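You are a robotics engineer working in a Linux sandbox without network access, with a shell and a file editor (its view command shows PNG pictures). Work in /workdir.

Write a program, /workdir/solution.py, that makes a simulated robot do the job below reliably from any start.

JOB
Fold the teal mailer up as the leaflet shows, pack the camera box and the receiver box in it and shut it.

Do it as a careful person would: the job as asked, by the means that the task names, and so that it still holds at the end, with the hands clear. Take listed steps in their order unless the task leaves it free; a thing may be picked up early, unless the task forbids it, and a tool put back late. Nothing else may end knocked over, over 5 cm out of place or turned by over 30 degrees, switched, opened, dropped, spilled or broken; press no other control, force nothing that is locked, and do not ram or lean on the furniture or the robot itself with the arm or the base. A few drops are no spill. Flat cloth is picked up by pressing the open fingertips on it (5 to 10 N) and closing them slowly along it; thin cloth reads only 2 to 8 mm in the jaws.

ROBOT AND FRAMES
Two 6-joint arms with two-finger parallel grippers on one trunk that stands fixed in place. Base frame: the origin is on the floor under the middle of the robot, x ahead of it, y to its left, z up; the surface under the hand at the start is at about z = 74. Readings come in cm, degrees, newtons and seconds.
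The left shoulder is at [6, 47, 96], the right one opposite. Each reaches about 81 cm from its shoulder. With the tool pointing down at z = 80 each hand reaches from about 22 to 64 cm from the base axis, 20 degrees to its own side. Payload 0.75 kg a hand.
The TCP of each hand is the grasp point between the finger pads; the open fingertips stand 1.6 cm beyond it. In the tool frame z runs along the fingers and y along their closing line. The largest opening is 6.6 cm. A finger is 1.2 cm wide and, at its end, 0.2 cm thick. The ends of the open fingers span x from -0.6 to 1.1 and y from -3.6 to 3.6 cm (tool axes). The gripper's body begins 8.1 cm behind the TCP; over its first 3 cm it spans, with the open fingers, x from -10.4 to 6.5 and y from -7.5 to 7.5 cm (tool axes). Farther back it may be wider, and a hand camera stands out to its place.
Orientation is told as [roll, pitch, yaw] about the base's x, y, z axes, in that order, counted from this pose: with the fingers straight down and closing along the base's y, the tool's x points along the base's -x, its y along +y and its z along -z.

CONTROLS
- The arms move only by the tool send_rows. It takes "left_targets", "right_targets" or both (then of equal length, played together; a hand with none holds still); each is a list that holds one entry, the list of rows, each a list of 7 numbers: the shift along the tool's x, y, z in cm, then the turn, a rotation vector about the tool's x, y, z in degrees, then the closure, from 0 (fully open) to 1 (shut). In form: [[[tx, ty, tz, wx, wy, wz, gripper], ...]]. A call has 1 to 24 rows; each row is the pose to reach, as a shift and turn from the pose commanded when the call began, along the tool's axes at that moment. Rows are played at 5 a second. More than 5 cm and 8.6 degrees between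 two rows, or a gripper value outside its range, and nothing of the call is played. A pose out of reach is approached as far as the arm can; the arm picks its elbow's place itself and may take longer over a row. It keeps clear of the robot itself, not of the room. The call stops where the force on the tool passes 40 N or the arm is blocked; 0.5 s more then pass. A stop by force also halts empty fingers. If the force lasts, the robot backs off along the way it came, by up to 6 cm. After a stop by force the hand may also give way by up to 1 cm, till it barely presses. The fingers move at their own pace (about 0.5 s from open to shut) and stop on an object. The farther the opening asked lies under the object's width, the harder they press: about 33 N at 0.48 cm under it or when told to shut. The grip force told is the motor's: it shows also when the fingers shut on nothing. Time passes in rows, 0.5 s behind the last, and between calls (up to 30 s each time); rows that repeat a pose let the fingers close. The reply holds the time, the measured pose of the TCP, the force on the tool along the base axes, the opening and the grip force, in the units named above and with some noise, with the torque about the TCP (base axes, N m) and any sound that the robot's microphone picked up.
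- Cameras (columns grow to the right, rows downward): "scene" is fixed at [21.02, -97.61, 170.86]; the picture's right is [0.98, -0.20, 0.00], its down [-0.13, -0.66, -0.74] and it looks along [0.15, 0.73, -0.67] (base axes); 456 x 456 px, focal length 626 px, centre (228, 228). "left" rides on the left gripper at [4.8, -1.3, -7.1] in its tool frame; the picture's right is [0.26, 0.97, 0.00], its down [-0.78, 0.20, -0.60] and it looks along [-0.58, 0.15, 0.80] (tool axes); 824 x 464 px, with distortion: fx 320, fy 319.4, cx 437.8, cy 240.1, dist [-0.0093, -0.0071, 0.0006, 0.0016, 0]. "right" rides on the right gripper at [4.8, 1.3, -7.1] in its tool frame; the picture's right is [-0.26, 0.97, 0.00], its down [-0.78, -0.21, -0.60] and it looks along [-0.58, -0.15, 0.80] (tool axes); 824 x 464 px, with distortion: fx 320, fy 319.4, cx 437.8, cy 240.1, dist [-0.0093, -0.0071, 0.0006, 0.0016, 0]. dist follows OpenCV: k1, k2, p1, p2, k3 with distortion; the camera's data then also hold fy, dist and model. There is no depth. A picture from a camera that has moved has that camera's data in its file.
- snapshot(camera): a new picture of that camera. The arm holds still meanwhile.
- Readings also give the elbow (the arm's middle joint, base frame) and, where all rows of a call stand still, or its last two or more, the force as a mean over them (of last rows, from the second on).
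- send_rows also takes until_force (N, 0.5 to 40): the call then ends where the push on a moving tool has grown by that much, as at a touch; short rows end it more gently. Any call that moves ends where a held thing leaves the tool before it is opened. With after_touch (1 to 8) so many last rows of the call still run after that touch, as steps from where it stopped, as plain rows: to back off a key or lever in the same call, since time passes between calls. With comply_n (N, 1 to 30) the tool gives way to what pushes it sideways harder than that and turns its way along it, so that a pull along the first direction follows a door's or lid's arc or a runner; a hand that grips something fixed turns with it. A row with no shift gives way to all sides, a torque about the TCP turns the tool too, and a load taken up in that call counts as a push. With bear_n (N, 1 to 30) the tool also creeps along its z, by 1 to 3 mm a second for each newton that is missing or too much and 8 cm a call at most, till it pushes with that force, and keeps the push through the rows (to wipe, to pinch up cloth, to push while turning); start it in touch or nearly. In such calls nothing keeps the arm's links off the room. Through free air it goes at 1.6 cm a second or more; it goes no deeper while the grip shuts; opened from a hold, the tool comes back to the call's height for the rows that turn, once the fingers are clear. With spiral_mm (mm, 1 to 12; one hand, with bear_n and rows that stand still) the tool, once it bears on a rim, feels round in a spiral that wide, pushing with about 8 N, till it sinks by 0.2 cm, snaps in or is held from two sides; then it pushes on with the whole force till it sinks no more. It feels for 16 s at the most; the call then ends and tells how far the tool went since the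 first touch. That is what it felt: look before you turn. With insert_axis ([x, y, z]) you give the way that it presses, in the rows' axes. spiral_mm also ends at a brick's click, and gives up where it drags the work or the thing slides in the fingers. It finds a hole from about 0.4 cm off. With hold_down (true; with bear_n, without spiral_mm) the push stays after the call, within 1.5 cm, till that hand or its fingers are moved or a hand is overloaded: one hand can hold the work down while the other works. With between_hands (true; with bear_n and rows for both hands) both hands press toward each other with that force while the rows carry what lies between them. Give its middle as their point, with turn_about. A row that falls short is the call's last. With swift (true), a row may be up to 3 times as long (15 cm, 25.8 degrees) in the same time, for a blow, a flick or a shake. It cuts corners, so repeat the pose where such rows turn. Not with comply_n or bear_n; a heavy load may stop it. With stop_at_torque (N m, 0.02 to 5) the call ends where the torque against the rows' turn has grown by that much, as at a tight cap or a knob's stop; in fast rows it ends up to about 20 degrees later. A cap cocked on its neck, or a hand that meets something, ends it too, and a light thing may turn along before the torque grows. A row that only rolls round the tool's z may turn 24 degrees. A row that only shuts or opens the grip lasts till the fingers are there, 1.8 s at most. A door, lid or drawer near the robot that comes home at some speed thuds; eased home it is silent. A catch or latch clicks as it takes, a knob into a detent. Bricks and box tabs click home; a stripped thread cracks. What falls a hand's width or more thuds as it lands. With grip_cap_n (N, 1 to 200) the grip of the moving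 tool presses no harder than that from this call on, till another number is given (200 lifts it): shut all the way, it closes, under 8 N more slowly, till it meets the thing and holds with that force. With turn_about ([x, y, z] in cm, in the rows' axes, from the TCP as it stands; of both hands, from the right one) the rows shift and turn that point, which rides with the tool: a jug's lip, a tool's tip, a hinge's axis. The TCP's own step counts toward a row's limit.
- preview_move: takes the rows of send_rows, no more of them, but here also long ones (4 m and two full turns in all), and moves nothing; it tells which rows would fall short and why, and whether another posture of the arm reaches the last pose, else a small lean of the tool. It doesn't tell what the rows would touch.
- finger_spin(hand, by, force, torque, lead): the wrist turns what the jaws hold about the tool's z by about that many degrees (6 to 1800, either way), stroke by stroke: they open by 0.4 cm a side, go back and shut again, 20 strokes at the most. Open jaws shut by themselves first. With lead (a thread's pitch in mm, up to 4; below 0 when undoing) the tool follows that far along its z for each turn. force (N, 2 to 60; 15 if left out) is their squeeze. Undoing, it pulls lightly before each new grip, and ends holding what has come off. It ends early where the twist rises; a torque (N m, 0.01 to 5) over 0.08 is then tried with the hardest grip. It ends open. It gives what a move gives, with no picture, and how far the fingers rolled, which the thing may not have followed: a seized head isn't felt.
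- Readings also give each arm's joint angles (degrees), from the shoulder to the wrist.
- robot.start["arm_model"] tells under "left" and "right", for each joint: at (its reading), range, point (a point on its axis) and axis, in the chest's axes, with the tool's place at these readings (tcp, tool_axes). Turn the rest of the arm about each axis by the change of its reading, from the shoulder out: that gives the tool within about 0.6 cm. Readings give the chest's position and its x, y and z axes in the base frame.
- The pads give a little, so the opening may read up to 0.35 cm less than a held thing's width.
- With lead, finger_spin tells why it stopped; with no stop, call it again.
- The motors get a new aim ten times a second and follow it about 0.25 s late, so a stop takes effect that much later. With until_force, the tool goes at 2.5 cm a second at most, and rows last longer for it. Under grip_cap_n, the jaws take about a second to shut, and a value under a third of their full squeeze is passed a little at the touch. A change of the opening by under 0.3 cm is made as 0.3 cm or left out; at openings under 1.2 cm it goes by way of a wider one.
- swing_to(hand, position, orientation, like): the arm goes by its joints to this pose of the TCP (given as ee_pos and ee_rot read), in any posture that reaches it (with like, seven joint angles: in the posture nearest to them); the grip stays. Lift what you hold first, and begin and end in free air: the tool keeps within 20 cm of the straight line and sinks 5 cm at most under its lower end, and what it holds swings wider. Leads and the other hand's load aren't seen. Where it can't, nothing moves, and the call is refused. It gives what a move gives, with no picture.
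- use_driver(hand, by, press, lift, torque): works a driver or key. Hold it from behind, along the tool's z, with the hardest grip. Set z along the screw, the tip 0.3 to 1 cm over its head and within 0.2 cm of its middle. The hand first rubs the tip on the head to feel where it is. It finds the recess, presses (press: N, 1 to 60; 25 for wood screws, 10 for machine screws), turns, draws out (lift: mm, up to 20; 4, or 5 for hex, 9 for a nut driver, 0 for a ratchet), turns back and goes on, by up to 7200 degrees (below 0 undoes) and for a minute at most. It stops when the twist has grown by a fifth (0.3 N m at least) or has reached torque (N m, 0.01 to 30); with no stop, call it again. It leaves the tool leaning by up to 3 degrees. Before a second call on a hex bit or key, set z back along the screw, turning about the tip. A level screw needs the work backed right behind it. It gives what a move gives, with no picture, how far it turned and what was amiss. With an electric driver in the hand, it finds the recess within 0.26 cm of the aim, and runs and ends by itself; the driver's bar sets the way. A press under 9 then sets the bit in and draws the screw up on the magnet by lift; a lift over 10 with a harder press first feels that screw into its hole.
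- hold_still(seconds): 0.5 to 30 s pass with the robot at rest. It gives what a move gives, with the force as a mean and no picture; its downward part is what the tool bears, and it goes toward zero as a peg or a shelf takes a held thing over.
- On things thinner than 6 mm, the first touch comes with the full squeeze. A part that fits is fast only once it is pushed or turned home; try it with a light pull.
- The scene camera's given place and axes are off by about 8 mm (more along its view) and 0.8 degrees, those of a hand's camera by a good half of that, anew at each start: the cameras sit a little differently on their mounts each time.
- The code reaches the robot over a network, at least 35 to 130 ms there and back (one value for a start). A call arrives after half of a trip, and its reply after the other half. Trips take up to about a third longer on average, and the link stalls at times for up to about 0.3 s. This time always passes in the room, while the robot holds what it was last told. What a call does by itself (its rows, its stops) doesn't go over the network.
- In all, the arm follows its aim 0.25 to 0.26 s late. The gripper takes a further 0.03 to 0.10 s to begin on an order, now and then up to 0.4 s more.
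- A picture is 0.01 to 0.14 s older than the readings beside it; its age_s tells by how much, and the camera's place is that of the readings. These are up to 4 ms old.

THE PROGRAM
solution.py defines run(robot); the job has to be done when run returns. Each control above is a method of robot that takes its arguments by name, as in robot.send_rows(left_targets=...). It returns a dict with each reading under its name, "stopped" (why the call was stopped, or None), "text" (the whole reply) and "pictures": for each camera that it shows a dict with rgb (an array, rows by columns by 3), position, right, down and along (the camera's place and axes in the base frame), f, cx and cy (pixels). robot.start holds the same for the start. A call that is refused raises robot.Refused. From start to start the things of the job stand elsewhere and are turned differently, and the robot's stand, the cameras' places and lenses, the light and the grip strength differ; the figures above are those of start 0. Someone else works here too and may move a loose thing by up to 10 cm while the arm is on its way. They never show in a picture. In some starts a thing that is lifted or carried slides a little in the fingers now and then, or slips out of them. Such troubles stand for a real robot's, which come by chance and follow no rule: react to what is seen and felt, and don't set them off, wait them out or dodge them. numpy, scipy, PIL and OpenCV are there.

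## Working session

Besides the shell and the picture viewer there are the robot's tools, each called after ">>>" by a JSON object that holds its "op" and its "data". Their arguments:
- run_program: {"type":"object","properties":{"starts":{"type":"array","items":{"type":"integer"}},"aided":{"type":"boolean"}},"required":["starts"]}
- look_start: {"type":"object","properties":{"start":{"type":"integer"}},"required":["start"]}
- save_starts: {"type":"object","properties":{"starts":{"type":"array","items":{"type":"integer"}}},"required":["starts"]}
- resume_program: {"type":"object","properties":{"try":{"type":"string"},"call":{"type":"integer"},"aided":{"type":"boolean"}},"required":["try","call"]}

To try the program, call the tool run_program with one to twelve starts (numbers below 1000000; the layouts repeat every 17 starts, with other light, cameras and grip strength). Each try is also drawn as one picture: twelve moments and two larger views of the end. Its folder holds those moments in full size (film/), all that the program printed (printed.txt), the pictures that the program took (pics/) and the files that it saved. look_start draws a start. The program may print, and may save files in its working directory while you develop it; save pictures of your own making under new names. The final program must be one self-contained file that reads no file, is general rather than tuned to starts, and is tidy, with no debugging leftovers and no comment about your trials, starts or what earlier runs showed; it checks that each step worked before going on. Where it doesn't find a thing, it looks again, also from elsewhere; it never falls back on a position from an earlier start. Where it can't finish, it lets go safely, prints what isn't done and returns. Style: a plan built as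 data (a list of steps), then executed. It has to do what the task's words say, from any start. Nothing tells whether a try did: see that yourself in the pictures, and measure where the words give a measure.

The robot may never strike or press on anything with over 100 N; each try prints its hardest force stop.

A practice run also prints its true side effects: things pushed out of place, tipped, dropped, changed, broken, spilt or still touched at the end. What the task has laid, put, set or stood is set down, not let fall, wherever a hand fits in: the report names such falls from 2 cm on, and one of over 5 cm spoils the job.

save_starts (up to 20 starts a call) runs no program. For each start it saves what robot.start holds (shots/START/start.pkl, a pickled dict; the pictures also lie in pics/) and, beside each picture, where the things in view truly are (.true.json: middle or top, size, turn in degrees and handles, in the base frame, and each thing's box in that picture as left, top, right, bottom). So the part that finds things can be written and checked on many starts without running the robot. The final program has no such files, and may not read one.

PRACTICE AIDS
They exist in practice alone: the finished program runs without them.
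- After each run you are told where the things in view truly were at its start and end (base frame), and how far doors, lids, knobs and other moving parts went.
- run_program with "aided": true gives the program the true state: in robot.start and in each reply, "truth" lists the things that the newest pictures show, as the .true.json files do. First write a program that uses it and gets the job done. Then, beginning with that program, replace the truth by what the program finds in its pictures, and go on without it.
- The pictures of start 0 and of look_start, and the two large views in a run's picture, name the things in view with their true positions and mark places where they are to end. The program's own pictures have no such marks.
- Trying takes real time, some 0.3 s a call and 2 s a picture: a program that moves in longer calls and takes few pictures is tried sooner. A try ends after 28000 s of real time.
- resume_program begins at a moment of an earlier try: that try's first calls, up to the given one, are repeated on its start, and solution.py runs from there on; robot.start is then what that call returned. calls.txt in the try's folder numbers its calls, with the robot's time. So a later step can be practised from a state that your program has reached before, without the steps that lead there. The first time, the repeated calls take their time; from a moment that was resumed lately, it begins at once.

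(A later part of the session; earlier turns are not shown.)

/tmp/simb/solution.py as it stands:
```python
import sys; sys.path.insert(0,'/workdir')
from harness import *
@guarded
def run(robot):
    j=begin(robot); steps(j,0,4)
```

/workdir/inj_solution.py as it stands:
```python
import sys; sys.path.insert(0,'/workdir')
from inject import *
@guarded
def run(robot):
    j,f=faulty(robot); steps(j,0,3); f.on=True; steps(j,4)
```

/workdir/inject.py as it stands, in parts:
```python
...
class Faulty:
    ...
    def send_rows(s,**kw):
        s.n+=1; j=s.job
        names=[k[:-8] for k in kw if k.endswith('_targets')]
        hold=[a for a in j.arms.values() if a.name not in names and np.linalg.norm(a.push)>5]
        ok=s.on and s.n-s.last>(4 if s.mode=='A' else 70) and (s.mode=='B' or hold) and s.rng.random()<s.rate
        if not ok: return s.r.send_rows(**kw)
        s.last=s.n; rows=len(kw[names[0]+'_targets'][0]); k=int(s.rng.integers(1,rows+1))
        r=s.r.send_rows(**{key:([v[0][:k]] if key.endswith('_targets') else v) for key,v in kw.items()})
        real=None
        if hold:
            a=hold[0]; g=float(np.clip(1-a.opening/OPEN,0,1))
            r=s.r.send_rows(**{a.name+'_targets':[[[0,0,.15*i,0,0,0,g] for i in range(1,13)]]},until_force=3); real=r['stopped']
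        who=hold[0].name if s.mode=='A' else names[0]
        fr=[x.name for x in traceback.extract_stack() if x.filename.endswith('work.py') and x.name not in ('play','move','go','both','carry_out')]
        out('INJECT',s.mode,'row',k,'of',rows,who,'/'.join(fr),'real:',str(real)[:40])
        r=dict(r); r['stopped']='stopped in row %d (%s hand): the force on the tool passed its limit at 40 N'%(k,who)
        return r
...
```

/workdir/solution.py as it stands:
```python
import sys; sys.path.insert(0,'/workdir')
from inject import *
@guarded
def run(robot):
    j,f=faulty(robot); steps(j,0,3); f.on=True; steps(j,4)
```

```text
truly, at the start (base frame, cm): teal mailer middle [31.6, 2.2, 74.1], turned -128.0 degrees; camera box middle [36.0, 37.3, 75.0], turned 158.0 degrees; teal mailer inside top [31.9, 1.9, 74.3], turned -128.0 degrees; receiver box middle [36.6, -32.0, 74.9], turned -101.0 degrees; teal mailer left front ear middle [31.9, 16.6, 74.1], turned to -0.0 degrees (shut 90.0, open 0.0); teal mailer left wall top middle [41.5, 14.8, 74.1], turned to 0.0 degrees (shut 90.0, open 0.0); teal mailer left inner wall middle [43.6, 17.5, 74.1], turned to 0.0 degrees (shut 90.0, open 0.0); teal mailer left outer wall middle [39.3, 12.0, 74.1], turned to -0.0 degrees (shut 90.0, open 0.0); teal mailer right back ear middle [31.4, -12.2, 74.1], turned to 0.0 degrees (shut 90.0, open 0.0); teal mailer right lid wing middle [38.9, -16.9, 74.1], turned to 0.0 degrees (shut 90.0, open 0.0); teal mailer left back ear middle [45.5, 5.9, 74.1], turned to 0.0 degrees (shut 90.0, open 0.0); teal mailer right outer wall middle [23.9, -7.7, 74.1], turned to -0.0 degrees (shut 90.0, open 0.0); teal mailer right wall top middle [21.8, -10.4, 74.1], turned to 0.0 degrees (shut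 90.0, open 0.0); teal mailer front wall middle [24.7, 7.6, 74.1], turned to 0.0 degrees (shut 90.0, open 0.0); teal mailer back wall middle [38.6, -3.2, 74.1], turned to -0.0 degrees (shut 90.0, open 0.0); teal mailer right inner wall middle [19.7, -13.1, 74.1], turned to 0.0 degrees (shut 90.0, open 0.0)
truly, at the end (base frame, cm): teal mailer right wall top middle [40.2, -9.7, 80.4], turned to 92.7 degrees (shut 90.0, open 0.0); teal mailer left wall top middle [40.1, 8.3, 80.4], turned to 92.6 degrees (shut 90.0, open 0.0); teal mailer right lid wing middle [40.3, -8.9, 77.9], turned to 89.0 degrees (shut 90.0, open 0.0); teal mailer right outer wall middle [40.2, -10.0, 77.3], turned to 89.6 degrees (shut 90.0, open 0.0); teal mailer right inner wall middle [40.2, -9.3, 77.3], turned to 86.7 degrees (shut 90.0, open 0.0); teal mailer left lid wing middle [40.2, 7.6, 77.9], turned to 89.0 degrees (shut 90.0, open 0.0); teal mailer left outer wall middle [40.1, 8.7, 77.3], turned to 89.6 degrees (shut 90.0, open 0.0); teal mailer left inner wall middle [40.1, 7.9, 77.3], turned to 86.8 degrees (shut 90.0, open 0.0); teal mailer lid middle [40.2, -0.7, 80.2], turned to 91.5 degrees (shut 90.0, open 0.0); teal mailer front wall middle [34.4, -0.7, 77.3], turned to 89.3 degrees (shut 90.0, open 0.0); teal mailer tuck flap middle [34.8, -0.7, 77.2], turned to 88.1 degrees (shut 90.0, open 0.0); teal mailer back wall middle [45.7, -0.6, 77.3], turned to 90.9 degrees (shut 90.0, open 0.0)
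truly, parts that move: teal mailer left front ear turns from 90 (shut) to 0 (open) degrees: -0 at the start, -46 to 143.3 on the way, 89.5 at the end; teal mailer left wall top turns from 90 (shut) to 0 (open) degrees: 0 at the start, -1.2 to 94.4 on the way, 92.6 at the end; teal mailer left inner wall turns from 90 (shut) to 0 (open) degrees: 0 at the start, -0.1 to 108.8 on the way, 86.8 at the end; teal mailer left outer wall turns from 90 (shut) to 0 (open) degrees: -0 at the start, -0.8 to 90.6 on the way, 89.6 at the end; teal mailer right back ear turns from 90 (shut) to 0 (open) degrees: 0 at the start, -12.1 to 142.2 on the way, 89.5 at the end; teal mailer right lid wing turns from 90 (shut) to 0 (open) degrees: 0 at the start, 0 to 92.6 on the way, 89 at the end; teal mailer left back ear turns from 90 (shut) to 0 (open) degrees: 0 at the start, -77.3 to 145.5 on the way, 89.5 at the end; teal mailer right outer wall turns from 90 (shut) to 0 (open) degrees: -0 at the start, -14.9 to 90.4 on the way, 89.6 at the end

start 304: the program ran to its end; ended at 975 s after 475 calls; force stops 2, the hardest at 45 N; side effects: none; picture: runs/120_start304/film.png
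truly, at the start (base frame, cm): teal mailer middle [32.2, 5.6, 74.1], turned -97.0 degrees; camera box middle [37.2, 39.4, 75.0], turned -154.0 degrees; teal mailer inside top [32.6, 5.5, 74.3], turned -97.0 degrees; receiver box middle [29.9, -22.4, 74.9], turned -36.0 degrees; teal mailer left outer wall middle [33.7, 18.0, 74.1], turned to -0.0 degrees (shut 90.0, open 0.0); teal mailer left wall top middle [34.1, 21.4, 74.1], turned to 0.0 degrees (shut 90.0, open 0.0); teal mailer left front ear middle [25.0, 18.0, 74.1], turned to -0.0 degrees (shut 90.0, open 0.0); teal mailer left inner wall middle [34.5, 24.9, 74.1], turned to 0.0 degrees (shut 90.0, open 0.0); teal mailer right outer wall middle [30.8, -6.8, 74.1], turned to -0.0 degrees (shut 90.0, open 0.0); teal mailer right wall top middle [30.4, -10.3, 74.1], turned to 0.0 degrees (shut 90.0, open 0.0); teal mailer right front ear middle [22.3, -4.9, 74.1], turned to -0.0 degrees (shut 90.0, open 0.0); teal mailer right inner wall middle [30.0, -13.7, 74.1], turned to 0.0 degrees (shut 90.0, open 0.0); teal mailer left back ear middle [42.2, 16.0, 74.1], turned to 0.0 degrees (shut 90.0, open 0.0); teal mailer front wall middle [23.5, 6.6, 74.1], turned to 0.0 degrees (shut 90.0, open 0.0); teal mailer right back ear middle [39.5, -6.9, 74.1], turned to 0.0 degrees (shut 90.0, open 0.0); teal mailer back wall middle [41.0, 4.6, 74.1], turned to -0.0 degrees (shut 90.0, open 0.0)
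truly, at the end (base frame, cm): teal mailer middle [36.3, 0.2, 74.2], turned -95.0 degrees; camera box middle [37.2, 39.4, 75.0], turned -154.0 degrees; teal mailer inside top [36.7, 0.2, 74.3], turned -95.0 degrees; receiver box middle [29.8, -24.6, 74.9], turned -28.0 degrees; teal mailer left wall top middle [37.1, 9.2, 80.4], turned to 92.9 degrees (shut 90.0, open 0.0); teal mailer left lid wing middle [42.6, 10.2, 86.0], turned to 0.0 degrees (shut 90.0, open 0.0); teal mailer lid middle [41.7, -0.3, 85.9], turned to -0.4 degrees (shut 90.0, open 0.0); teal mailer tuck flap middle [41.6, -0.3, 94.2], turned to -0.0 degrees (shut 90.0, open 0.0); teal mailer left front ear middle [33.9, 9.4, 77.2], turned to 89.5 degrees (shut 90.0, open 0.0); teal mailer left inner wall middle [37.0, 8.8, 77.3], turned to 86.4 degrees (shut 90.0, open 0.0); teal mailer left outer wall middle [37.1, 9.5, 77.3], turned to 89.6 degrees (shut 90.0, open 0.0); teal mailer right lid wing middle [40.9, -10.8, 86.0], turned to 0.1 degrees (shut 90.0, open 0.0); teal mailer front wall middle [30.6, 0.7, 77.3], turned to 88.7 degrees (shut 90.0, open 0.0); teal mailer left back ear middle [40.1, 8.9, 77.1], turned to 89.5 degrees (shut 90.0, open 0.0); teal mailer right inner wall middle [34.7, -19.2, 74.2], turned to 0.4 degrees (shut 90.0, open 0.0); teal mailer back wall middle [41.9, -0.3, 77.3], turned to 91.2 degrees (shut 90.0, open 0.0)
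truly, parts that move: teal mailer left outer wall turns from 90 (shut) to 0 (open) degrees: -0 at the start, -1.3 to 90.9 on the way, 89.6 at the end; teal mailer left wall top turns from 90 (shut) to 0 (open) degrees: 0 at the start, -0.6 to 94.3 on the way, 92.9 at the end; teal mailer left front ear turns from 90 (shut) to 0 (open) degrees: -0 at the start, -47.6 to 141.9 on the way, 89.5 at the end; teal mailer left inner wall turns from 90 (shut) to 0 (open) degrees: 0 at the start, 0 to 108 on the way, 86.4 at the end; teal mailer right outer wall turns from 90 (shut) to 0 (open) degrees: -0 at the start, -12.7 to 1.5 on the way, -0 at the end; teal mailer right wall top turns from 90 (shut) to 0 (open) degrees: 0 at the start, -0.6 to 3.6 on the way, 0.3 at the end; teal mailer right front ear turns from 90 (shut) to 0 (open) degrees: -0 at the start, -36.5 to 141.9 on the way, 79.6 at the end; teal mailer right inner wall turns from 90 (shut) to 0 (open) degrees: 0 at the start, 0 to 5.8 on the way, 0.4 at the end

start 305: the program ran to its end; ended at 1174 s after 602 calls; force stops 0; side effects: none; picture: runs/120_start305/film.png
truly, at the start (base frame, cm): teal mailer middle [29.1, 5.7, 74.1], turned -94.0 degrees; camera box middle [31.6, 38.6, 75.0], turned -93.0 degrees; teal mailer inside top [29.5, 5.7, 74.3], turned -94.0 degrees; receiver box middle [29.5, -24.1, 74.9], turned -87.0 degrees; teal mailer right outer wall middle [28.2, -6.8, 74.1], turned to -0.0 degrees (shut 90.0, open 0.0); teal mailer right wall top middle [27.9, -10.3, 74.1], turned to 0.0 degrees (shut 90.0, open 0.0); teal mailer right back ear middle [36.9, -6.4, 74.1], turned to 0.0 degrees (shut 90.0, open 0.0); teal mailer right inner wall middle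 [27.7, -13.7, 74.1], turned to 0.0 degrees (shut 90.0, open 0.0); teal mailer right front ear middle [19.6, -5.2, 74.1], turned to -0.0 degrees (shut 90.0, open 0.0); teal mailer back wall middle [37.9, 5.1, 74.1], turned to -0.0 degrees (shut 90.0, open 0.0); teal mailer front wall middle [20.3, 6.3, 74.1], turned to 0.0 degrees (shut 90.0, open 0.0); teal mailer right lid wing middle [45.8, -6.0, 74.1], turned to 0.0 degrees (shut 90.0, open 0.0); teal mailer lid middle [46.5, 4.5, 74.1], turned to -0.0 degrees (shut 90.0, open 0.0); teal mailer left outer wall middle [29.9, 18.2, 74.1], turned to -0.0 degrees (shut 90.0, open 0.0); teal mailer left back ear middle [38.5, 16.6, 74.1], turned to 0.0 degrees (shut 90.0, open 0.0); teal mailer left front ear middle [21.2, 17.8, 74.1], turned to -0.0 degrees (shut 90.0, open 0.0)
truly, at the end (base frame, cm): teal mailer left wall top middle [40.2, 9.3, 80.4], turned to 93.3 degrees (shut 90.0, open 0.0); teal mailer right wall top middle [41.1, -8.7, 80.4], turned to 92.6 degrees (shut 90.0, open 0.0); teal mailer left lid wing middle [40.4, 8.6, 77.9], turned to 88.3 degrees (shut 90.0, open 0.0); teal mailer left outer wall middle [40.2, 9.7, 77.3], turned to 89.6 degrees (shut 90.0, open 0.0); teal mailer right lid wing middle [41.2, -7.9, 77.9], turned to 89.0 degrees (shut 90.0, open 0.0); teal mailer right outer wall middle [41.1, -9.0, 77.3], turned to 89.6 degrees (shut 90.0, open 0.0); teal mailer left inner wall middle [40.3, 9.0, 77.3], turned to 86.7 degrees (shut 90.0, open 0.0); teal mailer right inner wall middle [41.1, -8.3, 77.3], turned to 86.8 degrees (shut 90.0, open 0.0); teal mailer lid middle [40.7, 0.3, 80.2], turned to 91.5 degrees (shut 90.0, open 0.0); teal mailer front wall middle [35.0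, 0.0, 77.3], turned to 89.4 degrees (shut 90.0, open 0.0); teal mailer tuck flap middle [35.3, 0.1, 77.2], turned to 88.1 degrees (shut 90.0, open 0.0); teal mailer back wall middle [46.3, 0.6, 77.3], turned to 90.9 degrees (shut 90.0, open 0.0)
truly, parts that move: teal mailer right outer wall turns from 90 (shut) to 0 (open) degrees: -0 at the start, -12.8 to 90.4 on the way, 89.6 at the end; teal mailer right wall top turns from 90 (shut) to 0 (open) degrees: 0 at the start, -1.3 to 99 on the way, 92.6 at the end; teal mailer right back ear turns from 90 (shut) to 0 (open) degrees: 0 at the start, -13.5 to 142.2 on the way, 89.5 at the end; teal mailer right inner wall turns from 90 (shut) to 0 (open) degrees: 0 at the start, -0.8 to 108.6 on the way, 86.8 at the end; teal mailer right front ear turns from 90 (shut) to 0 (open) degrees: -0 at the start, -36.1 to 141.4 on the way, 89.5 at the end; teal mailer back wall turns from 90 (shut) to 0 (open) degrees: -0 at the start, -0 to 142.5 on the way, 90.9 at the end; teal mailer front wall turns from 90 (shut) to 0 (open) degrees: 0 at the start, 0 to 150.3 on the way, 89.4 at the end; teal mailer right lid wing turns from 90 (shut) to 0 (open) degrees: 0 at the start, 0 to 90.9 on the way, 89 at the end

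start 306: the program ran to its end; ended at 1151 s after 604 calls; force stops 0; side effects: none; picture: runs/120_start306/film.png
truly, at the start (base frame, cm): teal mailer middle [32.1, -4.8, 74.1], turned -106.0 degrees; camera box middle [30.7, 27.0, 75.0], turned -41.0 degrees; teal mailer inside top [32.5, -5.0, 74.3], turned -106.0 degrees; receiver box middle [35.9, -34.8, 74.9], turned 179.0 degrees; teal mailer left outer wall middle [35.6, 7.2, 74.1], turned to -0.0 degrees (shut 90.0, open 0.0); teal mailer left wall top middle [36.6, 10.5, 74.1], turned to 0.0 degrees (shut 90.0, open 0.0); teal mailer left inner wall middle [37.5, 13.8, 74.1], turned to 0.0 degrees (shut 90.0, open 0.0); teal mailer left front ear middle [27.0, 8.6, 74.1], turned to -0.0 degrees (shut 90.0, open 0.0); teal mailer left back ear middle [43.7, 3.8, 74.1], turned to 0.0 degrees (shut 90.0, open 0.0); teal mailer front wall middle [23.7, -2.4, 74.1], turned to 0.0 degrees (shut 90.0, open 0.0); teal mailer right back ear middle [37.3, -18.3, 74.1], turned to 0.0 degrees (shut 90.0, open 0.0); teal mailer back wall middle [40.6, -7.3, 74.1], turned to -0.0 degrees (shut 90.0, open 0.0); teal mailer right wall top middle [27.7, -20.2, 74.1], turned to 0.0 degrees (shut 90.0, open 0.0); teal mailer right outer wall middle [28.7, -16.9, 74.1], turned to -0.0 degrees (shut 90.0, open 0.0); teal mailer right inner wall middle [26.7, -23.5, 74.1], turned to 0.0 degrees (shut 90.0, open 0.0); teal mailer right lid wing middle [46.0, -19.8, 74.1], turned to 0.0 degrees (shut 90.0, open 0.0)
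truly, at the end (base frame, cm): teal mailer right wall top middle [41.2, -9.3, 80.4], turned to 93.3 degrees (shut 90.0, open 0.0); teal mailer left wall top middle [40.6, 8.7, 80.4], turned to 92.7 degrees (shut 90.0, open 0.0); teal mailer right lid wing middle [41.3, -8.5, 77.9], turned to 89.0 degrees (shut 90.0, open 0.0); teal mailer right outer wall middle [41.3, -9.6, 77.3], turned to 89.6 degrees (shut 90.0, open 0.0); teal mailer left lid wing middle [40.8, 8.0, 77.9], turned to 88.7 degrees (shut 90.0, open 0.0); teal mailer left outer wall middle [40.6, 9.1, 77.3], turned to 89.6 degrees (shut 90.0, open 0.0); teal mailer right inner wall middle [41.2, -8.9, 77.3], turned to 86.0 degrees (shut 90.0, open 0.0); teal mailer left inner wall middle [40.6, 8.4, 77.3], turned to 86.9 degrees (shut 90.0, open 0.0); teal mailer lid middle [41.0, -0.3, 80.2], turned to 91.5 degrees (shut 90.0, open 0.0); teal mailer front wall middle [35.2, -0.5, 77.3], turned to 89.3 degrees (shut 90.0, open 0.0); teal mailer back wall middle [46.5, -0.1, 77.3], turned to 90.9 degrees (shut 90.0, open 0.0)
truly, parts that move: teal mailer left outer wall turns from 90 (shut) to 0 (open) degrees: -0 at the start, -0.9 to 90.5 on the way, 89.6 at the end; teal mailer left wall top turns from 90 (shut) to 0 (open) degrees: 0 at the start, -1.3 to 94.1 on the way, 92.7 at the end; teal mailer left inner wall turns from 90 (shut) to 0 (open) degrees: 0 at the start, 0 to 109.6 on the way, 86.9 at the end; teal mailer left front ear turns from 90 (shut) to 0 (open) degrees: -0 at the start, -45.6 to 142.6 on the way, 89.5 at the end; teal mailer left back ear turns from 90 (shut) to 0 (open) degrees: 0 at the start, -76.6 to 142.3 on the way, 89.5 at the end; teal mailer front wall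 turns from 90 (shut) to 0 (open) degrees: 0 at the start, 0 to 149 on the way, 89.3 at the end; teal mailer right back ear turns from 90 (shut) to 0 (open) degrees: 0 at the start, -11.9 to 142.9 on the way, 89.5 at the end; teal mailer back wall turns from 90 (shut) to 0 (open) degrees: -0 at the start, -0 to 141.7 on the way, 90.9 at the end

start 307: the program ran to its end; ended at 1139 s after 578 calls; force stops 0; side effects: none; picture: runs/120_start307/film.png
truly, at the start (base frame, cm): teal mailer middle [30.7, -8.3, 74.1], turned -118.0 degrees; camera box middle [30.4, 28.9, 75.0], turned -140.0 degrees; teal mailer inside top [31.0, -8.5, 74.3], turned -118.0 degrees; receiver box middle [34.0, -37.2, 74.9], turned 47.0 degrees; teal mailer right back ear middle [33.1, -22.5, 74.1], turned to 0.0 degrees (shut 90.0, open 0.0); teal mailer right lid wing middle [41.3, -25.7, 74.1], turned to 0.0 degrees (shut 90.0, open 0.0); teal mailer right wall top middle [23.3, -22.5, 74.1], turned to 0.0 degrees (shut 90.0, open 0.0); teal mailer right outer wall middle [24.9, -19.4, 74.1], turned to -0.0 degrees (shut 90.0, open 0.0); teal mailer right inner wall middle [21.7, -25.5, 74.1], turned to 0.0 degrees (shut 90.0, open 0.0); teal mailer lid middle [46.2, -16.4, 74.1], turned to -0.0 degrees (shut 90.0, open 0.0); teal mailer back wall middle [38.5, -12.4, 74.1], turned to -0.0 degrees (shut 90.0, open 0.0); teal mailer left front ear middle [28.3, 5.9, 74.1], turned to -0.0 degrees (shut 90.0, open 0.0); teal mailer left outer wall middle [36.5, 2.8, 74.1], turned to -0.0 degrees (shut 90.0, open 0.0); teal mailer front wall middle [22.9, -4.2, 74.1], turned to 0.0 degrees (shut 90.0, open 0.0); teal mailer left wall top middle [38.1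, 5.9, 74.1], turned to 0.0 degrees (shut 90.0, open 0.0); teal mailer tuck flap middle [53.5, -20.2, 74.1], turned to -0.0 degrees (shut 90.0, open 0.0)
truly, at the end (base frame, cm): teal mailer right wall top middle [40.7, -9.5, 80.4], turned to 93.0 degrees (shut 90.0, open 0.0); teal mailer left wall top middle [40.2, 8.5, 80.4], turned to 93.2 degrees (shut 90.0, open 0.0); teal mailer right lid wing middle [40.8, -8.7, 77.9], turned to 89.0 degrees (shut 90.0, open 0.0); teal mailer right outer wall middle [40.7, -9.8, 77.3], turned to 89.6 degrees (shut 90.0, open 0.0); teal mailer right inner wall middle [40.7, -9.1, 77.3], turned to 86.3 degrees (shut 90.0, open 0.0); teal mailer left lid wing middle [40.3, 7.8, 77.9], turned to 88.7 degrees (shut 90.0, open 0.0); teal mailer left outer wall middle [40.1, 8.9, 77.3], turned to 89.6 degrees (shut 90.0, open 0.0); teal mailer left inner wall middle [40.2, 8.2, 77.3], turned to 86.5 degrees (shut 90.0, open 0.0); teal mailer lid middle [40.5, -0.5, 80.2], turned to 91.5 degrees (shut 90.0, open 0.0); teal mailer front wall middle [34.7, -0.7, 77.3], turned to 89.3 degrees (shut 90.0, open 0.0); teal mailer tuck flap middle [35.0, -0.7, 77.2], turned to 88.1 degrees (shut 90.0, open 0.0); teal mailer back wall middle [46.0, -0.3, 77.3], turned to 90.9 degrees (shut 90.0, open 0.0)
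truly, parts that move: teal mailer right back ear turns from 90 (shut) to 0 (open) degrees: 0 at the start, -12.8 to 145.3 on the way, 89.5 at the end; teal mailer right lid wing turns from 90 (shut) to 0 (open) degrees: 0 at the start, 0 to 92 on the way, 89 at the end; teal mailer right wall top turns from 90 (shut) to 0 (open) degrees: 0 at the start, -0.5 to 98.2 on the way, 93 at the end; teal mailer right outer wall turns from 90 (shut) to 0 (open) degrees: -0 at the start, -14.4 to 90.4 on the way, 89.6 at the end; teal mailer right inner wall turns from 90 (shut) to 0 (open) degrees: 0 at the start, -0.2 to 108.5 on the way, 86.3 at the end; teal mailer lid turns from 90 (shut) to 0 (open) degrees: -0 at the start, -0.3 to 91.5 on the way, 91.5 at the end; teal mailer back wall turns from 90 (shut) to 0 (open) degrees: -0 at the start, -0 to 142.2 on the way, 90.9 at the end; teal mailer left front ear turns from 90 (shut) to 0 (open) degrees: -0 at the start, -46.9 to 140.7 on the way, 89.5 at the end

start 308: the program ran to its end; ended at 1101 s after 576 calls; force stops 0; side effects: none; picture: runs/120_start308/film.png
truly, at the start (base frame, cm): teal mailer middle [29.5, -1.4, 74.1], turned -60.0 degrees; camera box middle [29.9, 28.6, 75.0], turned 31.0 degrees; teal mailer inside top [29.9, -1.2, 74.3], turned -60.0 degrees; receiver box middle [27.3, -28.2, 74.9], turned 94.0 degrees; teal mailer right inner wall middle [39.1, -18.3, 74.1], turned to 0.0 degrees (shut 90.0, open 0.0); teal mailer right wall top middle [37.4, -15.3, 74.1], turned to 0.0 degrees (shut 90.0, open 0.0); teal mailer right outer wall middle [35.7, -12.3, 74.1], turned to -0.0 degrees (shut 90.0, open 0.0); teal mailer left back ear middle [31.3,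 12.8, 74.1], turned to 0.0 degrees (shut 90.0, open 0.0); teal mailer right front ear middle [27.7, -15.7, 74.1], turned to -0.0 degrees (shut 90.0, open 0.0); teal mailer left lid wing middle [39.5, 16.4, 74.1], turned to 0.0 degrees (shut 90.0, open 0.0); teal mailer right back ear middle [42.7, -7.1, 74.1], turned to 0.0 degrees (shut 90.0, open 0.0); teal mailer left outer wall middle [23.3, 9.4, 74.1], turned to -0.0 degrees (shut 90.0, open 0.0); teal mailer left wall top middle [21.6, 12.4, 74.1], turned to 0.0 degrees (shut 90.0, open 0.0); teal mailer back wall middle [37.2, 2.9, 74.1], turned to -0.0 degrees (shut 90.0, open 0.0); teal mailer left inner wall middle [19.9, 15.4, 74.1], turned to 0.0 degrees (shut 90.0, open 0.0); teal mailer lid middle [44.7, 7.2, 74.1], turned to -0.0 degrees (shut 90.0, open 0.0)
truly, at the end (base frame, cm): teal mailer middle [39.7, 0.3, 74.1], turned -89.0 degrees; camera box middle [39.8, 3.2, 75.3], turned -178.0 degrees; teal mailer inside top [40.1, 0.3, 74.3], turned -89.0 degrees; receiver box middle [25.2, -36.9, 74.9], turned 92.0 degrees; teal mailer left lid wing middle [45.4, 10.9, 86.0], turned to 0.1 degrees (shut 90.0, open 0.0); teal mailer tuck flap middle [45.8, 0.4, 94.2], turned to -0.0 degrees (shut 90.0, open 0.0); teal mailer left wall top middle [39.6, 9.3, 80.4], turned to 92.8 degrees (shut 90.0, open 0.0); teal mailer right wall top middle [39.9, -8.8, 80.4], turned to 93.0 degrees (shut 90.0, open 0.0); teal mailer right outer wall middle [39.9, -9.1, 77.3], turned to 89.6 degrees (shut 90.0, open 0.0); teal mailer lid middle [45.6, 0.4, 85.9], turned to -0.7 degrees (shut 90.0, open 0.0); teal mailer left outer wall middle [39.6, 9.6, 77.3], turned to 89.6 degrees (shut 90.0, open 0.0); teal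 mailer right lid wing middle [45.7, -10.2, 86.0], turned to 0.1 degrees (shut 90.0, open 0.0); teal mailer left inner wall middle [39.6, 8.9, 77.3], turned to 86.5 degrees (shut 90.0, open 0.0); teal mailer right inner wall middle [39.9, -8.4, 77.3], turned to 86.4 degrees (shut 90.0, open 0.0); teal mailer front wall middle [34.1, 0.2, 77.3], turned to 90.0 degrees (shut 90.0, open 0.0); teal mailer back wall middle [45.4, 0.4, 77.3], turned to 89.4 degrees (shut 90.0, open 0.0)
truly, parts that move: teal mailer right inner wall turns from 90 (shut) to 0 (open) degrees: 0 at the start, 0 to 108.6 on the way, 86.4 at the end; teal mailer right wall top turns from 90 (shut) to 0 (open) degrees: 0 at the start, -0.6 to 98.7 on the way, 93 at the end; teal mailer right outer wall turns from 90 (shut) to 0 (open) degrees: -0 at the start, -16.7 to 90.4 on the way, 89.6 at the end; teal mailer left back ear turns from 90 (shut) to 0 (open) degrees: 0 at the start, -76.8 to 144.5 on the way, 89.5 at the end; teal mailer right front ear turns from 90 (shut) to 0 (open) degrees: -0 at the start, -40 to 141.9 on the way, 89.5 at the end; teal mailer left lid wing turns from 90 (shut) to 0 (open) degrees: 0 at the start, 0 to 0.1 on the way, 0.1 at the end; teal mailer right back ear turns from 90 (shut) to 0 (open) degrees: 0 at the start, -13.6 to 141.6 on the way, 89.5 at the end; teal mailer left outer wall turns from 90 (shut) to 0 (open) degrees: -0 at the start, -0.2 to 91.8 on the way, 89.6 at the end

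start 309: the program ran to its end; ended at 1278 s after 642 calls; force stops 0; side effects: none; picture: runs/120_start309/film.png
truly, at the start (base frame, cm): teal mailer middle [38.7, -10.4, 74.1], turned -121.0 degrees; camera box middle [36.7, 27.9, 75.0], turned -107.0 degrees; teal mailer inside top [39.0, -10.6, 74.3], turned -121.0 degrees; receiver box middle [42.5, -36.4, 74.9], turned 89.0 degrees; teal mailer right wall top middle [30.4, -24.1, 74.1], turned to 0.0 degrees (shut 90.0, open 0.0); teal mailer right outer wall middle [32.2, -21.1, 74.1], turned to -0.0 degrees (shut 90.0, open 0.0); teal mailer right inner wall middle [28.6, -27.0, 74.1], turned to 0.0 degrees (shut 90.0, open 0.0); teal mailer right back ear middle [40.1, -24.7, 74.1], turned to 0.0 degrees (shut 90.0, open 0.0); teal mailer right front ear middle [25.3, -15.8, 74.1], turned to -0.0 degrees (shut 90.0, open 0.0); teal mailer right lid wing middle [48.2, -28.4, 74.1], turned to 0.0 degrees (shut 90.0, open 0.0); teal mailer back wall middle [46.2, -15.0, 74.1], turned to -0.0 degrees (shut 90.0, open 0.0); teal mailer left front ear middle [37.2, 3.9, 74.1], turned to -0.0 degrees (shut 90.0, open 0.0); teal mailer front wall middle [31.1, -5.9, 74.1], turned to 0.0 degrees (shut 90.0, open 0.0); teal mailer lid middle [53.6, -19.4, 74.1], turned to -0.0 degrees (shut 90.0, open 0.0); teal mailer left outer wall middle [45.1, 0.3, 74.1], turned to -0.0 degrees (shut 90.0, open 0.0); teal mailer left wall top middle [46.9, 3.3, 74.1], turned to 0.0 degrees (shut 90.0, open 0.0)
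truly, at the end (base frame, cm): teal mailer left wall top middle [39.5, 8.7, 80.5], turned to 87.5 degrees (shut 90.0, open 0.0); teal mailer right wall top middle [40.0, -9.4, 80.4], turned to 92.7 degrees (shut 90.0, open 0.0); teal mailer left lid wing middle [39.7, 7.9, 77.9], turned to 88.2 degrees (shut 90.0, open 0.0); teal mailer right lid wing middle [40.1, -8.6, 77.9], turned to 89.0 degrees (shut 90.0, open 0.0); teal mailer left outer wall middle [39.5, 9.0, 77.3], turned to 89.6 degrees (shut 90.0, open 0.0); teal mailer right outer wall middle [40.0, -9.7, 77.3], turned to 89.6 degrees (shut 90.0, open 0.0); teal mailer left inner wall middle [39.5, 8.3, 77.4], turned to 92.6 degrees (shut 90.0, open 0.0); teal mailer right inner wall middle [40.0, -9.0, 77.3], turned to 86.7 degrees (shut 90.0, open 0.0); teal mailer lid middle [39.8, -0.3, 80.2], turned to 91.5 degrees (shut 90.0, open 0.0); teal mailer front wall middle [34.1, -0.5, 77.3], turned to 89.3 degrees (shut 90.0, open 0.0); teal mailer tuck flap middle [34.4, -0.5, 77.2], turned to 88.1 degrees (shut 90.0, open 0.0); teal mailer back wall middle [45.4, -0.2, 77.3], turned to 90.9 degrees (shut 90.0, open 0.0)
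truly, parts that move: teal mailer right wall top turns from 90 (shut) to 0 (open) degrees: 0 at the start, -1.7 to 98.8 on the way, 92.7 at the end; teal mailer right outer wall turns from 90 (shut) to 0 (open) degrees: -0 at the start, -13.4 to 90.4 on the way, 89.6 at the end; teal mailer right inner wall turns from 90 (shut) to 0 (open) degrees: 0 at the start, -0.1 to 107.9 on the way, 86.7 at the end; teal mailer right back ear turns from 90 (shut) to 0 (open) degrees: 0 at the start, -12.7 to 140.8 on the way, 89.5 at the end; teal mailer right front ear turns from 90 (shut) to 0 (open) degrees: -0 at the start, -31.3 to 143.3 on the way, 89.5 at the end; teal mailer right lid wing turns from 90 (shut) to 0 (open) degrees: 0 at the start, -0.7 to 90.8 on the way, 89 at the end; teal mailer back wall turns from 90 (shut) to 0 (open) degrees: -0 at the start, -0 to 142.2 on the way, 90.9 at the end; teal mailer left front ear turns from 90 (shut) to 0 (open) degrees: -0 at the start, -46.7 to 141.9 on the way, 89.5 at the end

start 310: the program ran to its end; ended at 1300 s after 667 calls; force stops 0; side effects: none; picture: runs/120_start310/film.png
truly, at the start (base frame, cm): teal mailer middle [39.2, 18.1, 74.1], turned -53.0 degrees; camera box middle [36.1, 41.1, 75.0], turned 19.0 degrees; teal mailer inside top [39.6, 18.3, 74.3], turned -53.0 degrees; receiver box middle [38.5, -27.2, 74.9], turned 18.0 degrees; teal mailer right front ear middle [39.3, 3.7, 74.1], turned to -0.0 degrees (shut 90.0, open 0.0); teal mailer left lid wing middle [46.8, 37.0, 74.1], turned to 0.0 degrees (shut 90.0, open 0.0); teal mailer left back ear middle [39.2, 32.5, 74.1], turned to 0.0 degrees (shut 90.0, open 0.0); teal mailer front wall middle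 [32.3, 12.7, 74.1], turned to 0.0 degrees (shut 90.0, open 0.0); teal mailer right outer wall middle [46.8, 8.1, 74.1], turned to -0.0 degrees (shut 90.0, open 0.0); teal mailer right wall top middle [48.9, 5.3, 74.1], turned to 0.0 degrees (shut 90.0, open 0.0); teal mailer left wall top middle [29.5, 30.8, 74.1], turned to 0.0 degrees (shut 90.0, open 0.0); teal mailer left inner wall middle [27.5, 33.5, 74.1], turned to 0.0 degrees (shut 90.0, open 0.0); teal mailer left outer wall middle [31.7, 28.0, 74.1], turned to -0.0 degrees (shut 90.0, open 0.0); teal mailer right inner wall middle [51.0, 2.6, 74.1], turned to 0.0 degrees (shut 90.0, open 0.0); teal mailer lid middle [53.1, 28.6, 74.1], turned to -0.0 degrees (shut 90.0, open 0.0); teal mailer back wall middle [46.2, 23.4, 74.1], turned to -0.0 degrees (shut 90.0, open 0.0)
truly, at the end (base frame, cm): teal mailer right wall top middle [45.2, -10.9, 80.4], turned to 92.5 degrees (shut 90.0, open 0.0); teal mailer left wall top middle [42.9, 7.0, 80.4], turned to 92.2 degrees (shut 90.0, open 0.0); teal mailer right lid wing middle [45.2, -10.1, 77.9], turned to 89.0 degrees (shut 90.0, open 0.0); teal mailer right outer wall middle [45.2, -11.3, 77.3], turned to 89.6 degrees (shut 90.0, open 0.0); teal mailer left outer wall middle [42.8, 7.3, 77.3], turned to 89.6 degrees (shut 90.0, open 0.0); teal mailer left lid wing middle [43.1, 6.2, 77.9], turned to 89.0 degrees (shut 90.0, open 0.0); teal mailer right inner wall middle [45.2, -10.5, 77.3], turned to 86.8 degrees (shut 90.0, open 0.0); teal mailer left inner wall middle [42.9, 6.6, 77.3], turned to 87.1 degrees (shut 90.0, open 0.0); teal mailer lid middle [44.1, -2.0, 80.2], turned to 91.5 degrees (shut 90.0, open 0.0); teal mailer front wall middle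 [38.4, -2.7, 77.3], turned to 89.3 degrees (shut 90.0, open 0.0); teal mailer tuck flap middle [38.7, -2.7, 77.2], turned to 88.1 degrees (shut 90.0, open 0.0); teal mailer back wall middle [49.6, -1.3, 77.3], turned to 90.9 degrees (shut 90.0, open 0.0)
truly, parts that move: teal mailer right front ear turns from 90 (shut) to 0 (open) degrees: -0 at the start, -41 to 138 on the way, 89.5 at the end; teal mailer left lid wing turns from 90 (shut) to 0 (open) degrees: 0 at the start, -0.6 to 91.5 on the way, 89 at the end; teal mailer left back ear turns from 90 (shut) to 0 (open) degrees: 0 at the start, -76.8 to 143.3 on the way, 89.5 at the end; teal mailer front wall turns from 90 (shut) to 0 (open) degrees: 0 at the start, 0 to 151.5 on the way, 89.3 at the end; teal mailer right outer wall turns from 90 (shut) to 0 (open) degrees: -0 at the start, -13.7 to 90.4 on the way, 89.6 at the end; teal mailer right wall top turns from 90 (shut) to 0 (open) degrees: 0 at the start, -0.5 to 98.4 on the way, 92.5 at the end; teal mailer left wall top turns from 90 (shut) to 0 (open) degrees: 0 at the start, -1.6 to 94.2 on the way, 92.2 at the end; teal mailer left inner wall turns from 90 (shut) to 0 (open) degrees: 0 at the start, -0.1 to 109.7 on the way, 87.1 at the end

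start 311: the program ran to its end; ended at 1151 s after 572 calls; force stops 0; side effects: none; picture: runs/120_start311/film.png
truly, at the start (base frame, cm): teal mailer middle [34.5, -10.3, 74.1], turned -119.0 degrees; camera box middle [30.0, 31.8, 75.0], turned -13.0 degrees; teal mailer inside top [34.9, -10.5, 74.3], turned -119.0 degrees; receiver box middle [31.3, -40.9, 74.9], turned 28.0 degrees; teal mailer right back ear middle [36.6, -24.5, 74.1], turned to 0.0 degrees (shut 90.0, open 0.0); teal mailer right lid wing middle [44.8, -27.9, 74.1], turned to 0.0 degrees (shut 90.0, open 0.0); teal mailer right wall top middle [26.8, -24.3, 74.1], turned to 0.0 degrees (shut 90.0, open 0.0); teal mailer right outer wall middle [28.5, -21.3, 74.1], turned to -0.0 degrees (shut 90.0, open 0.0); teal mailer right inner wall middle [25.2, -27.3, 74.1], turned to 0.0 degrees (shut 90.0, open 0.0); teal mailer back wall middle [42.3, -14.5, 74.1], turned to -0.0 degrees (shut 90.0, open 0.0); teal mailer lid middle [49.8, -18.7, 74.1], turned to -0.0 degrees (shut 90.0, open 0.0); teal mailer tuck flap middle [57.1, -22.7, 74.1], turned to -0.0 degrees (shut 90.0, open 0.0); teal mailer right front ear middle [21.4, -16.2, 74.1], turned to -0.0 degrees (shut 90.0, open 0.0); teal mailer left front ear middle [32.5, 4.0, 74.1], turned to -0.0 degrees (shut 90.0, open 0.0); teal mailer front wall middle [26.9, -6.1, 74.1], turned to 0.0 degrees (shut 90.0, open 0.0); teal mailer left outer wall middle [40.6, 0.7, 74.1], turned to -0.0 degrees (shut 90.0, open 0.0)
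truly, at the end (base frame, cm): teal mailer right wall top middle [40.6, -9.3, 80.4], turned to 92.7 degrees (shut 90.0, open 0.0); teal mailer left wall top middle [40.0, 8.8, 80.4], turned to 92.7 degrees (shut 90.0, open 0.0); teal mailer right lid wing middle [40.7, -8.5, 77.9], turned to 89.0 degrees (shut 90.0, open 0.0); teal mailer right outer wall middle [40.6, -9.6, 77.3], turned to 89.6 degrees (shut 90.0, open 0.0); teal mailer right inner wall middle [40.6, -8.9, 77.3], turned to 86.7 degrees (shut 90.0, open 0.0); teal mailer left lid wing middle [40.1, 8.0, 77.9], turned to 88.8 degrees (shut 90.0, open 0.0); teal mailer left outer wall middle [40.0, 9.1, 77.3], turned to 89.6 degrees (shut 90.0, open 0.0); teal mailer left inner wall middle [40.0, 8.4, 77.3], turned to 86.8 degrees (shut 90.0, open 0.0); teal mailer lid middle [40.3, -0.2, 80.2], turned to 91.5 degrees (shut 90.0, open 0.0); teal mailer front wall middle [34.6, -0.4, 77.3], turned to 89.3 degrees (shut 90.0, open 0.0); teal mailer tuck flap middle [34.9, -0.4, 77.2], turned to 88.1 degrees (shut 90.0, open 0.0); teal mailer back wall middle [45.9, -0.1, 77.3], turned to 90.9 degrees (shut 90.0, open 0.0)
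truly, parts that move: teal mailer right back ear turns from 90 (shut) to 0 (open) degrees: 0 at the start, -14.2 to 140.7 on the way, 89.5 at the end; teal mailer right lid wing turns from 90 (shut) to 0 (open) degrees: 0 at the start, 0 to 92.7 on the way, 89 at the end; teal mailer right wall top turns from 90 (shut) to 0 (open) degrees: 0 at the start, -0.4 to 98.6 on the way, 92.7 at the end; teal mailer right outer wall turns from 90 (shut) to 0 (open) degrees: -0 at the start, -17.2 to 90.4 on the way, 89.6 at the end; teal mailer right inner wall turns from 90 (shut) to 0 (open) degrees: 0 at the start, 0 to 109.2 on the way, 86.7 at the end; teal mailer back wall turns from 90 (shut) to 0 (open) degrees: -0 at the start, -0 to 142.8 on the way, 90.9 at the end; teal mailer lid turns from 90 (shut) to 0 (open) degrees: -0 at the start, -0.3 to 91.5 on the way, 91.5 at the end; teal mailer tuck flap turns from 90 (shut) to 0 (open) degrees: -0 at the start, -0 to 118.6 on the way, 88.1 at the end
```

```bash
cd /workdir; for d in runs/120_*; do echo "== $d $(grep MODE $d/out.txt) injected $(grep -c INJECT $d/out.txt)"; grep -E "INJECT B|RETRY|EXC|moved" $d/out.txt | grep -v "holding hand was jolted" | sed 's/real:.*//; s/a move was cut short: stopped//; s/: the force on the tool passed its limit//; s/(the readings.*//; s/\[ */[/g; s/  */ /g' | grep -v "moved.*box" | cut -c1-150; done
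```

```text
== runs/120_start300 MODE A injected 14
RETRY Trouble at 'set the camera box aside': a box is not in the jaws.
== runs/120_start301 MODE B injected 4
RETRY Trouble at 'set the receiver box aside': in row 4 (right hand) at 43 N 
INJECT B row 6 of 6 right raise_wall/fold_wall/hold/press/approach/sweep 
RETRY Trouble at 'fold the back wall up': in row 6 (right hand) at 40 N.
INJECT B row 1 of 1 right fold_ears/hold/press/approach/settle 
RETRY Trouble at 'fold the left ears in': in row 1 (right hand) at 40 N.
INJECT B row 6 of 7 left close_side/roll_wall/hook 
RETRY Trouble at 'roll the left wall over its ears': in row 6 (left hand) at 40 N.
INJECT B row 4 of 4 right shut_lid/enter_tuck/lead 
RETRY Trouble at 'fold the tuck flap in and shut the lid': in row 4 (right hand) at 40 N.
== runs/120_start302 MODE A injected 14
== runs/120_start303 MODE A injected 8
== runs/120_start304 MODE B injected 0
RETRY Trouble at 'set the receiver box aside': a move was cut short: right hand out of reach, approached as far as the arm can.
RETRY Trouble at 'set the receiver box aside': a move was cut short: right hand out of reach, approached as far as the arm can.
RETRY Trouble at 'set the receiver box aside': a move was cut short: right hand out of reach, approached as far as the arm can.
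EXC gave up
RETRY Trouble at 'roll the right wall over its ears': in row 1 (right hand) at 40 N 
RETRY Trouble at 'roll the right wall over its ears': the side wall's tabs did not click.
RETRY Trouble at 'roll the right wall over its ears': in row 5 (right hand) at 45 N 
EXC gave up
== runs/120_start305 MODE A injected 19
== runs/120_start306 MODE A injected 12
RETRY Trouble at 'set the receiver box aside': a box is not in the jaws.
== runs/120_start307 MODE B injected 2
INJECT B row 1 of 1 left lay/slide/press/approach/settle 
RETRY Trouble at 'lay the mailer square': in row 1 (left hand) at 40 N.
INJECT B row 2 of 5 left pack/approach/sweep 
RETRY Trouble at 'pack the camera box': in row 2 (left hand) at 40 N.
== runs/120_start308 MODE B injected 2
RETRY Trouble at 'set the receiver box aside': a box is not in the jaws.
RETRY Trouble at 'set the receiver box aside': a move was cut short: right hand out of reach, approached as far as the arm can.
RETRY Trouble at 'set the receiver box aside': a move was cut short: right hand out of reach, approached as far as the arm can.
EXC gave up
INJECT B row 1 of 1 left raise_wall/fold_wall/hook/approach/settle 
RETRY Trouble at 'fold the front wall up': in row 1 (left hand) at 40 N.
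INJECT B row 1 of 4 left close_side/lock_wall/press_ridge 
RETRY Trouble at 'roll the right wall over its ears': in row 1 (left hand) at 40 N.
RETRY Trouble at 'pack the receiver box': a move was cut short: right hand out of reach, approached as far as the arm can.
RETRY Trouble at 'pack the receiver box': a move was cut short: right hand out of reach, approached as far as the arm can.
RETRY Trouble at 'pack the receiver box': a move was cut short: right hand out of reach, approached as far as the arm can.
EXC gave up
== runs/120_start309 MODE A injected 10
RETRY Trouble at 'roll the left wall over its ears': the side wall's tabs did not click.
== runs/120_start310 MODE A injected 14
RETRY Trouble at 'fold the back wall up': the fingers missed the card.
RETRY Trouble at 'fold the tuck flap in and shut the lid': the lid did not stay shut.
== runs/120_start311 MODE A injected 11
RETRY Trouble at 'set the camera box aside': a box is not in the jaws.
```

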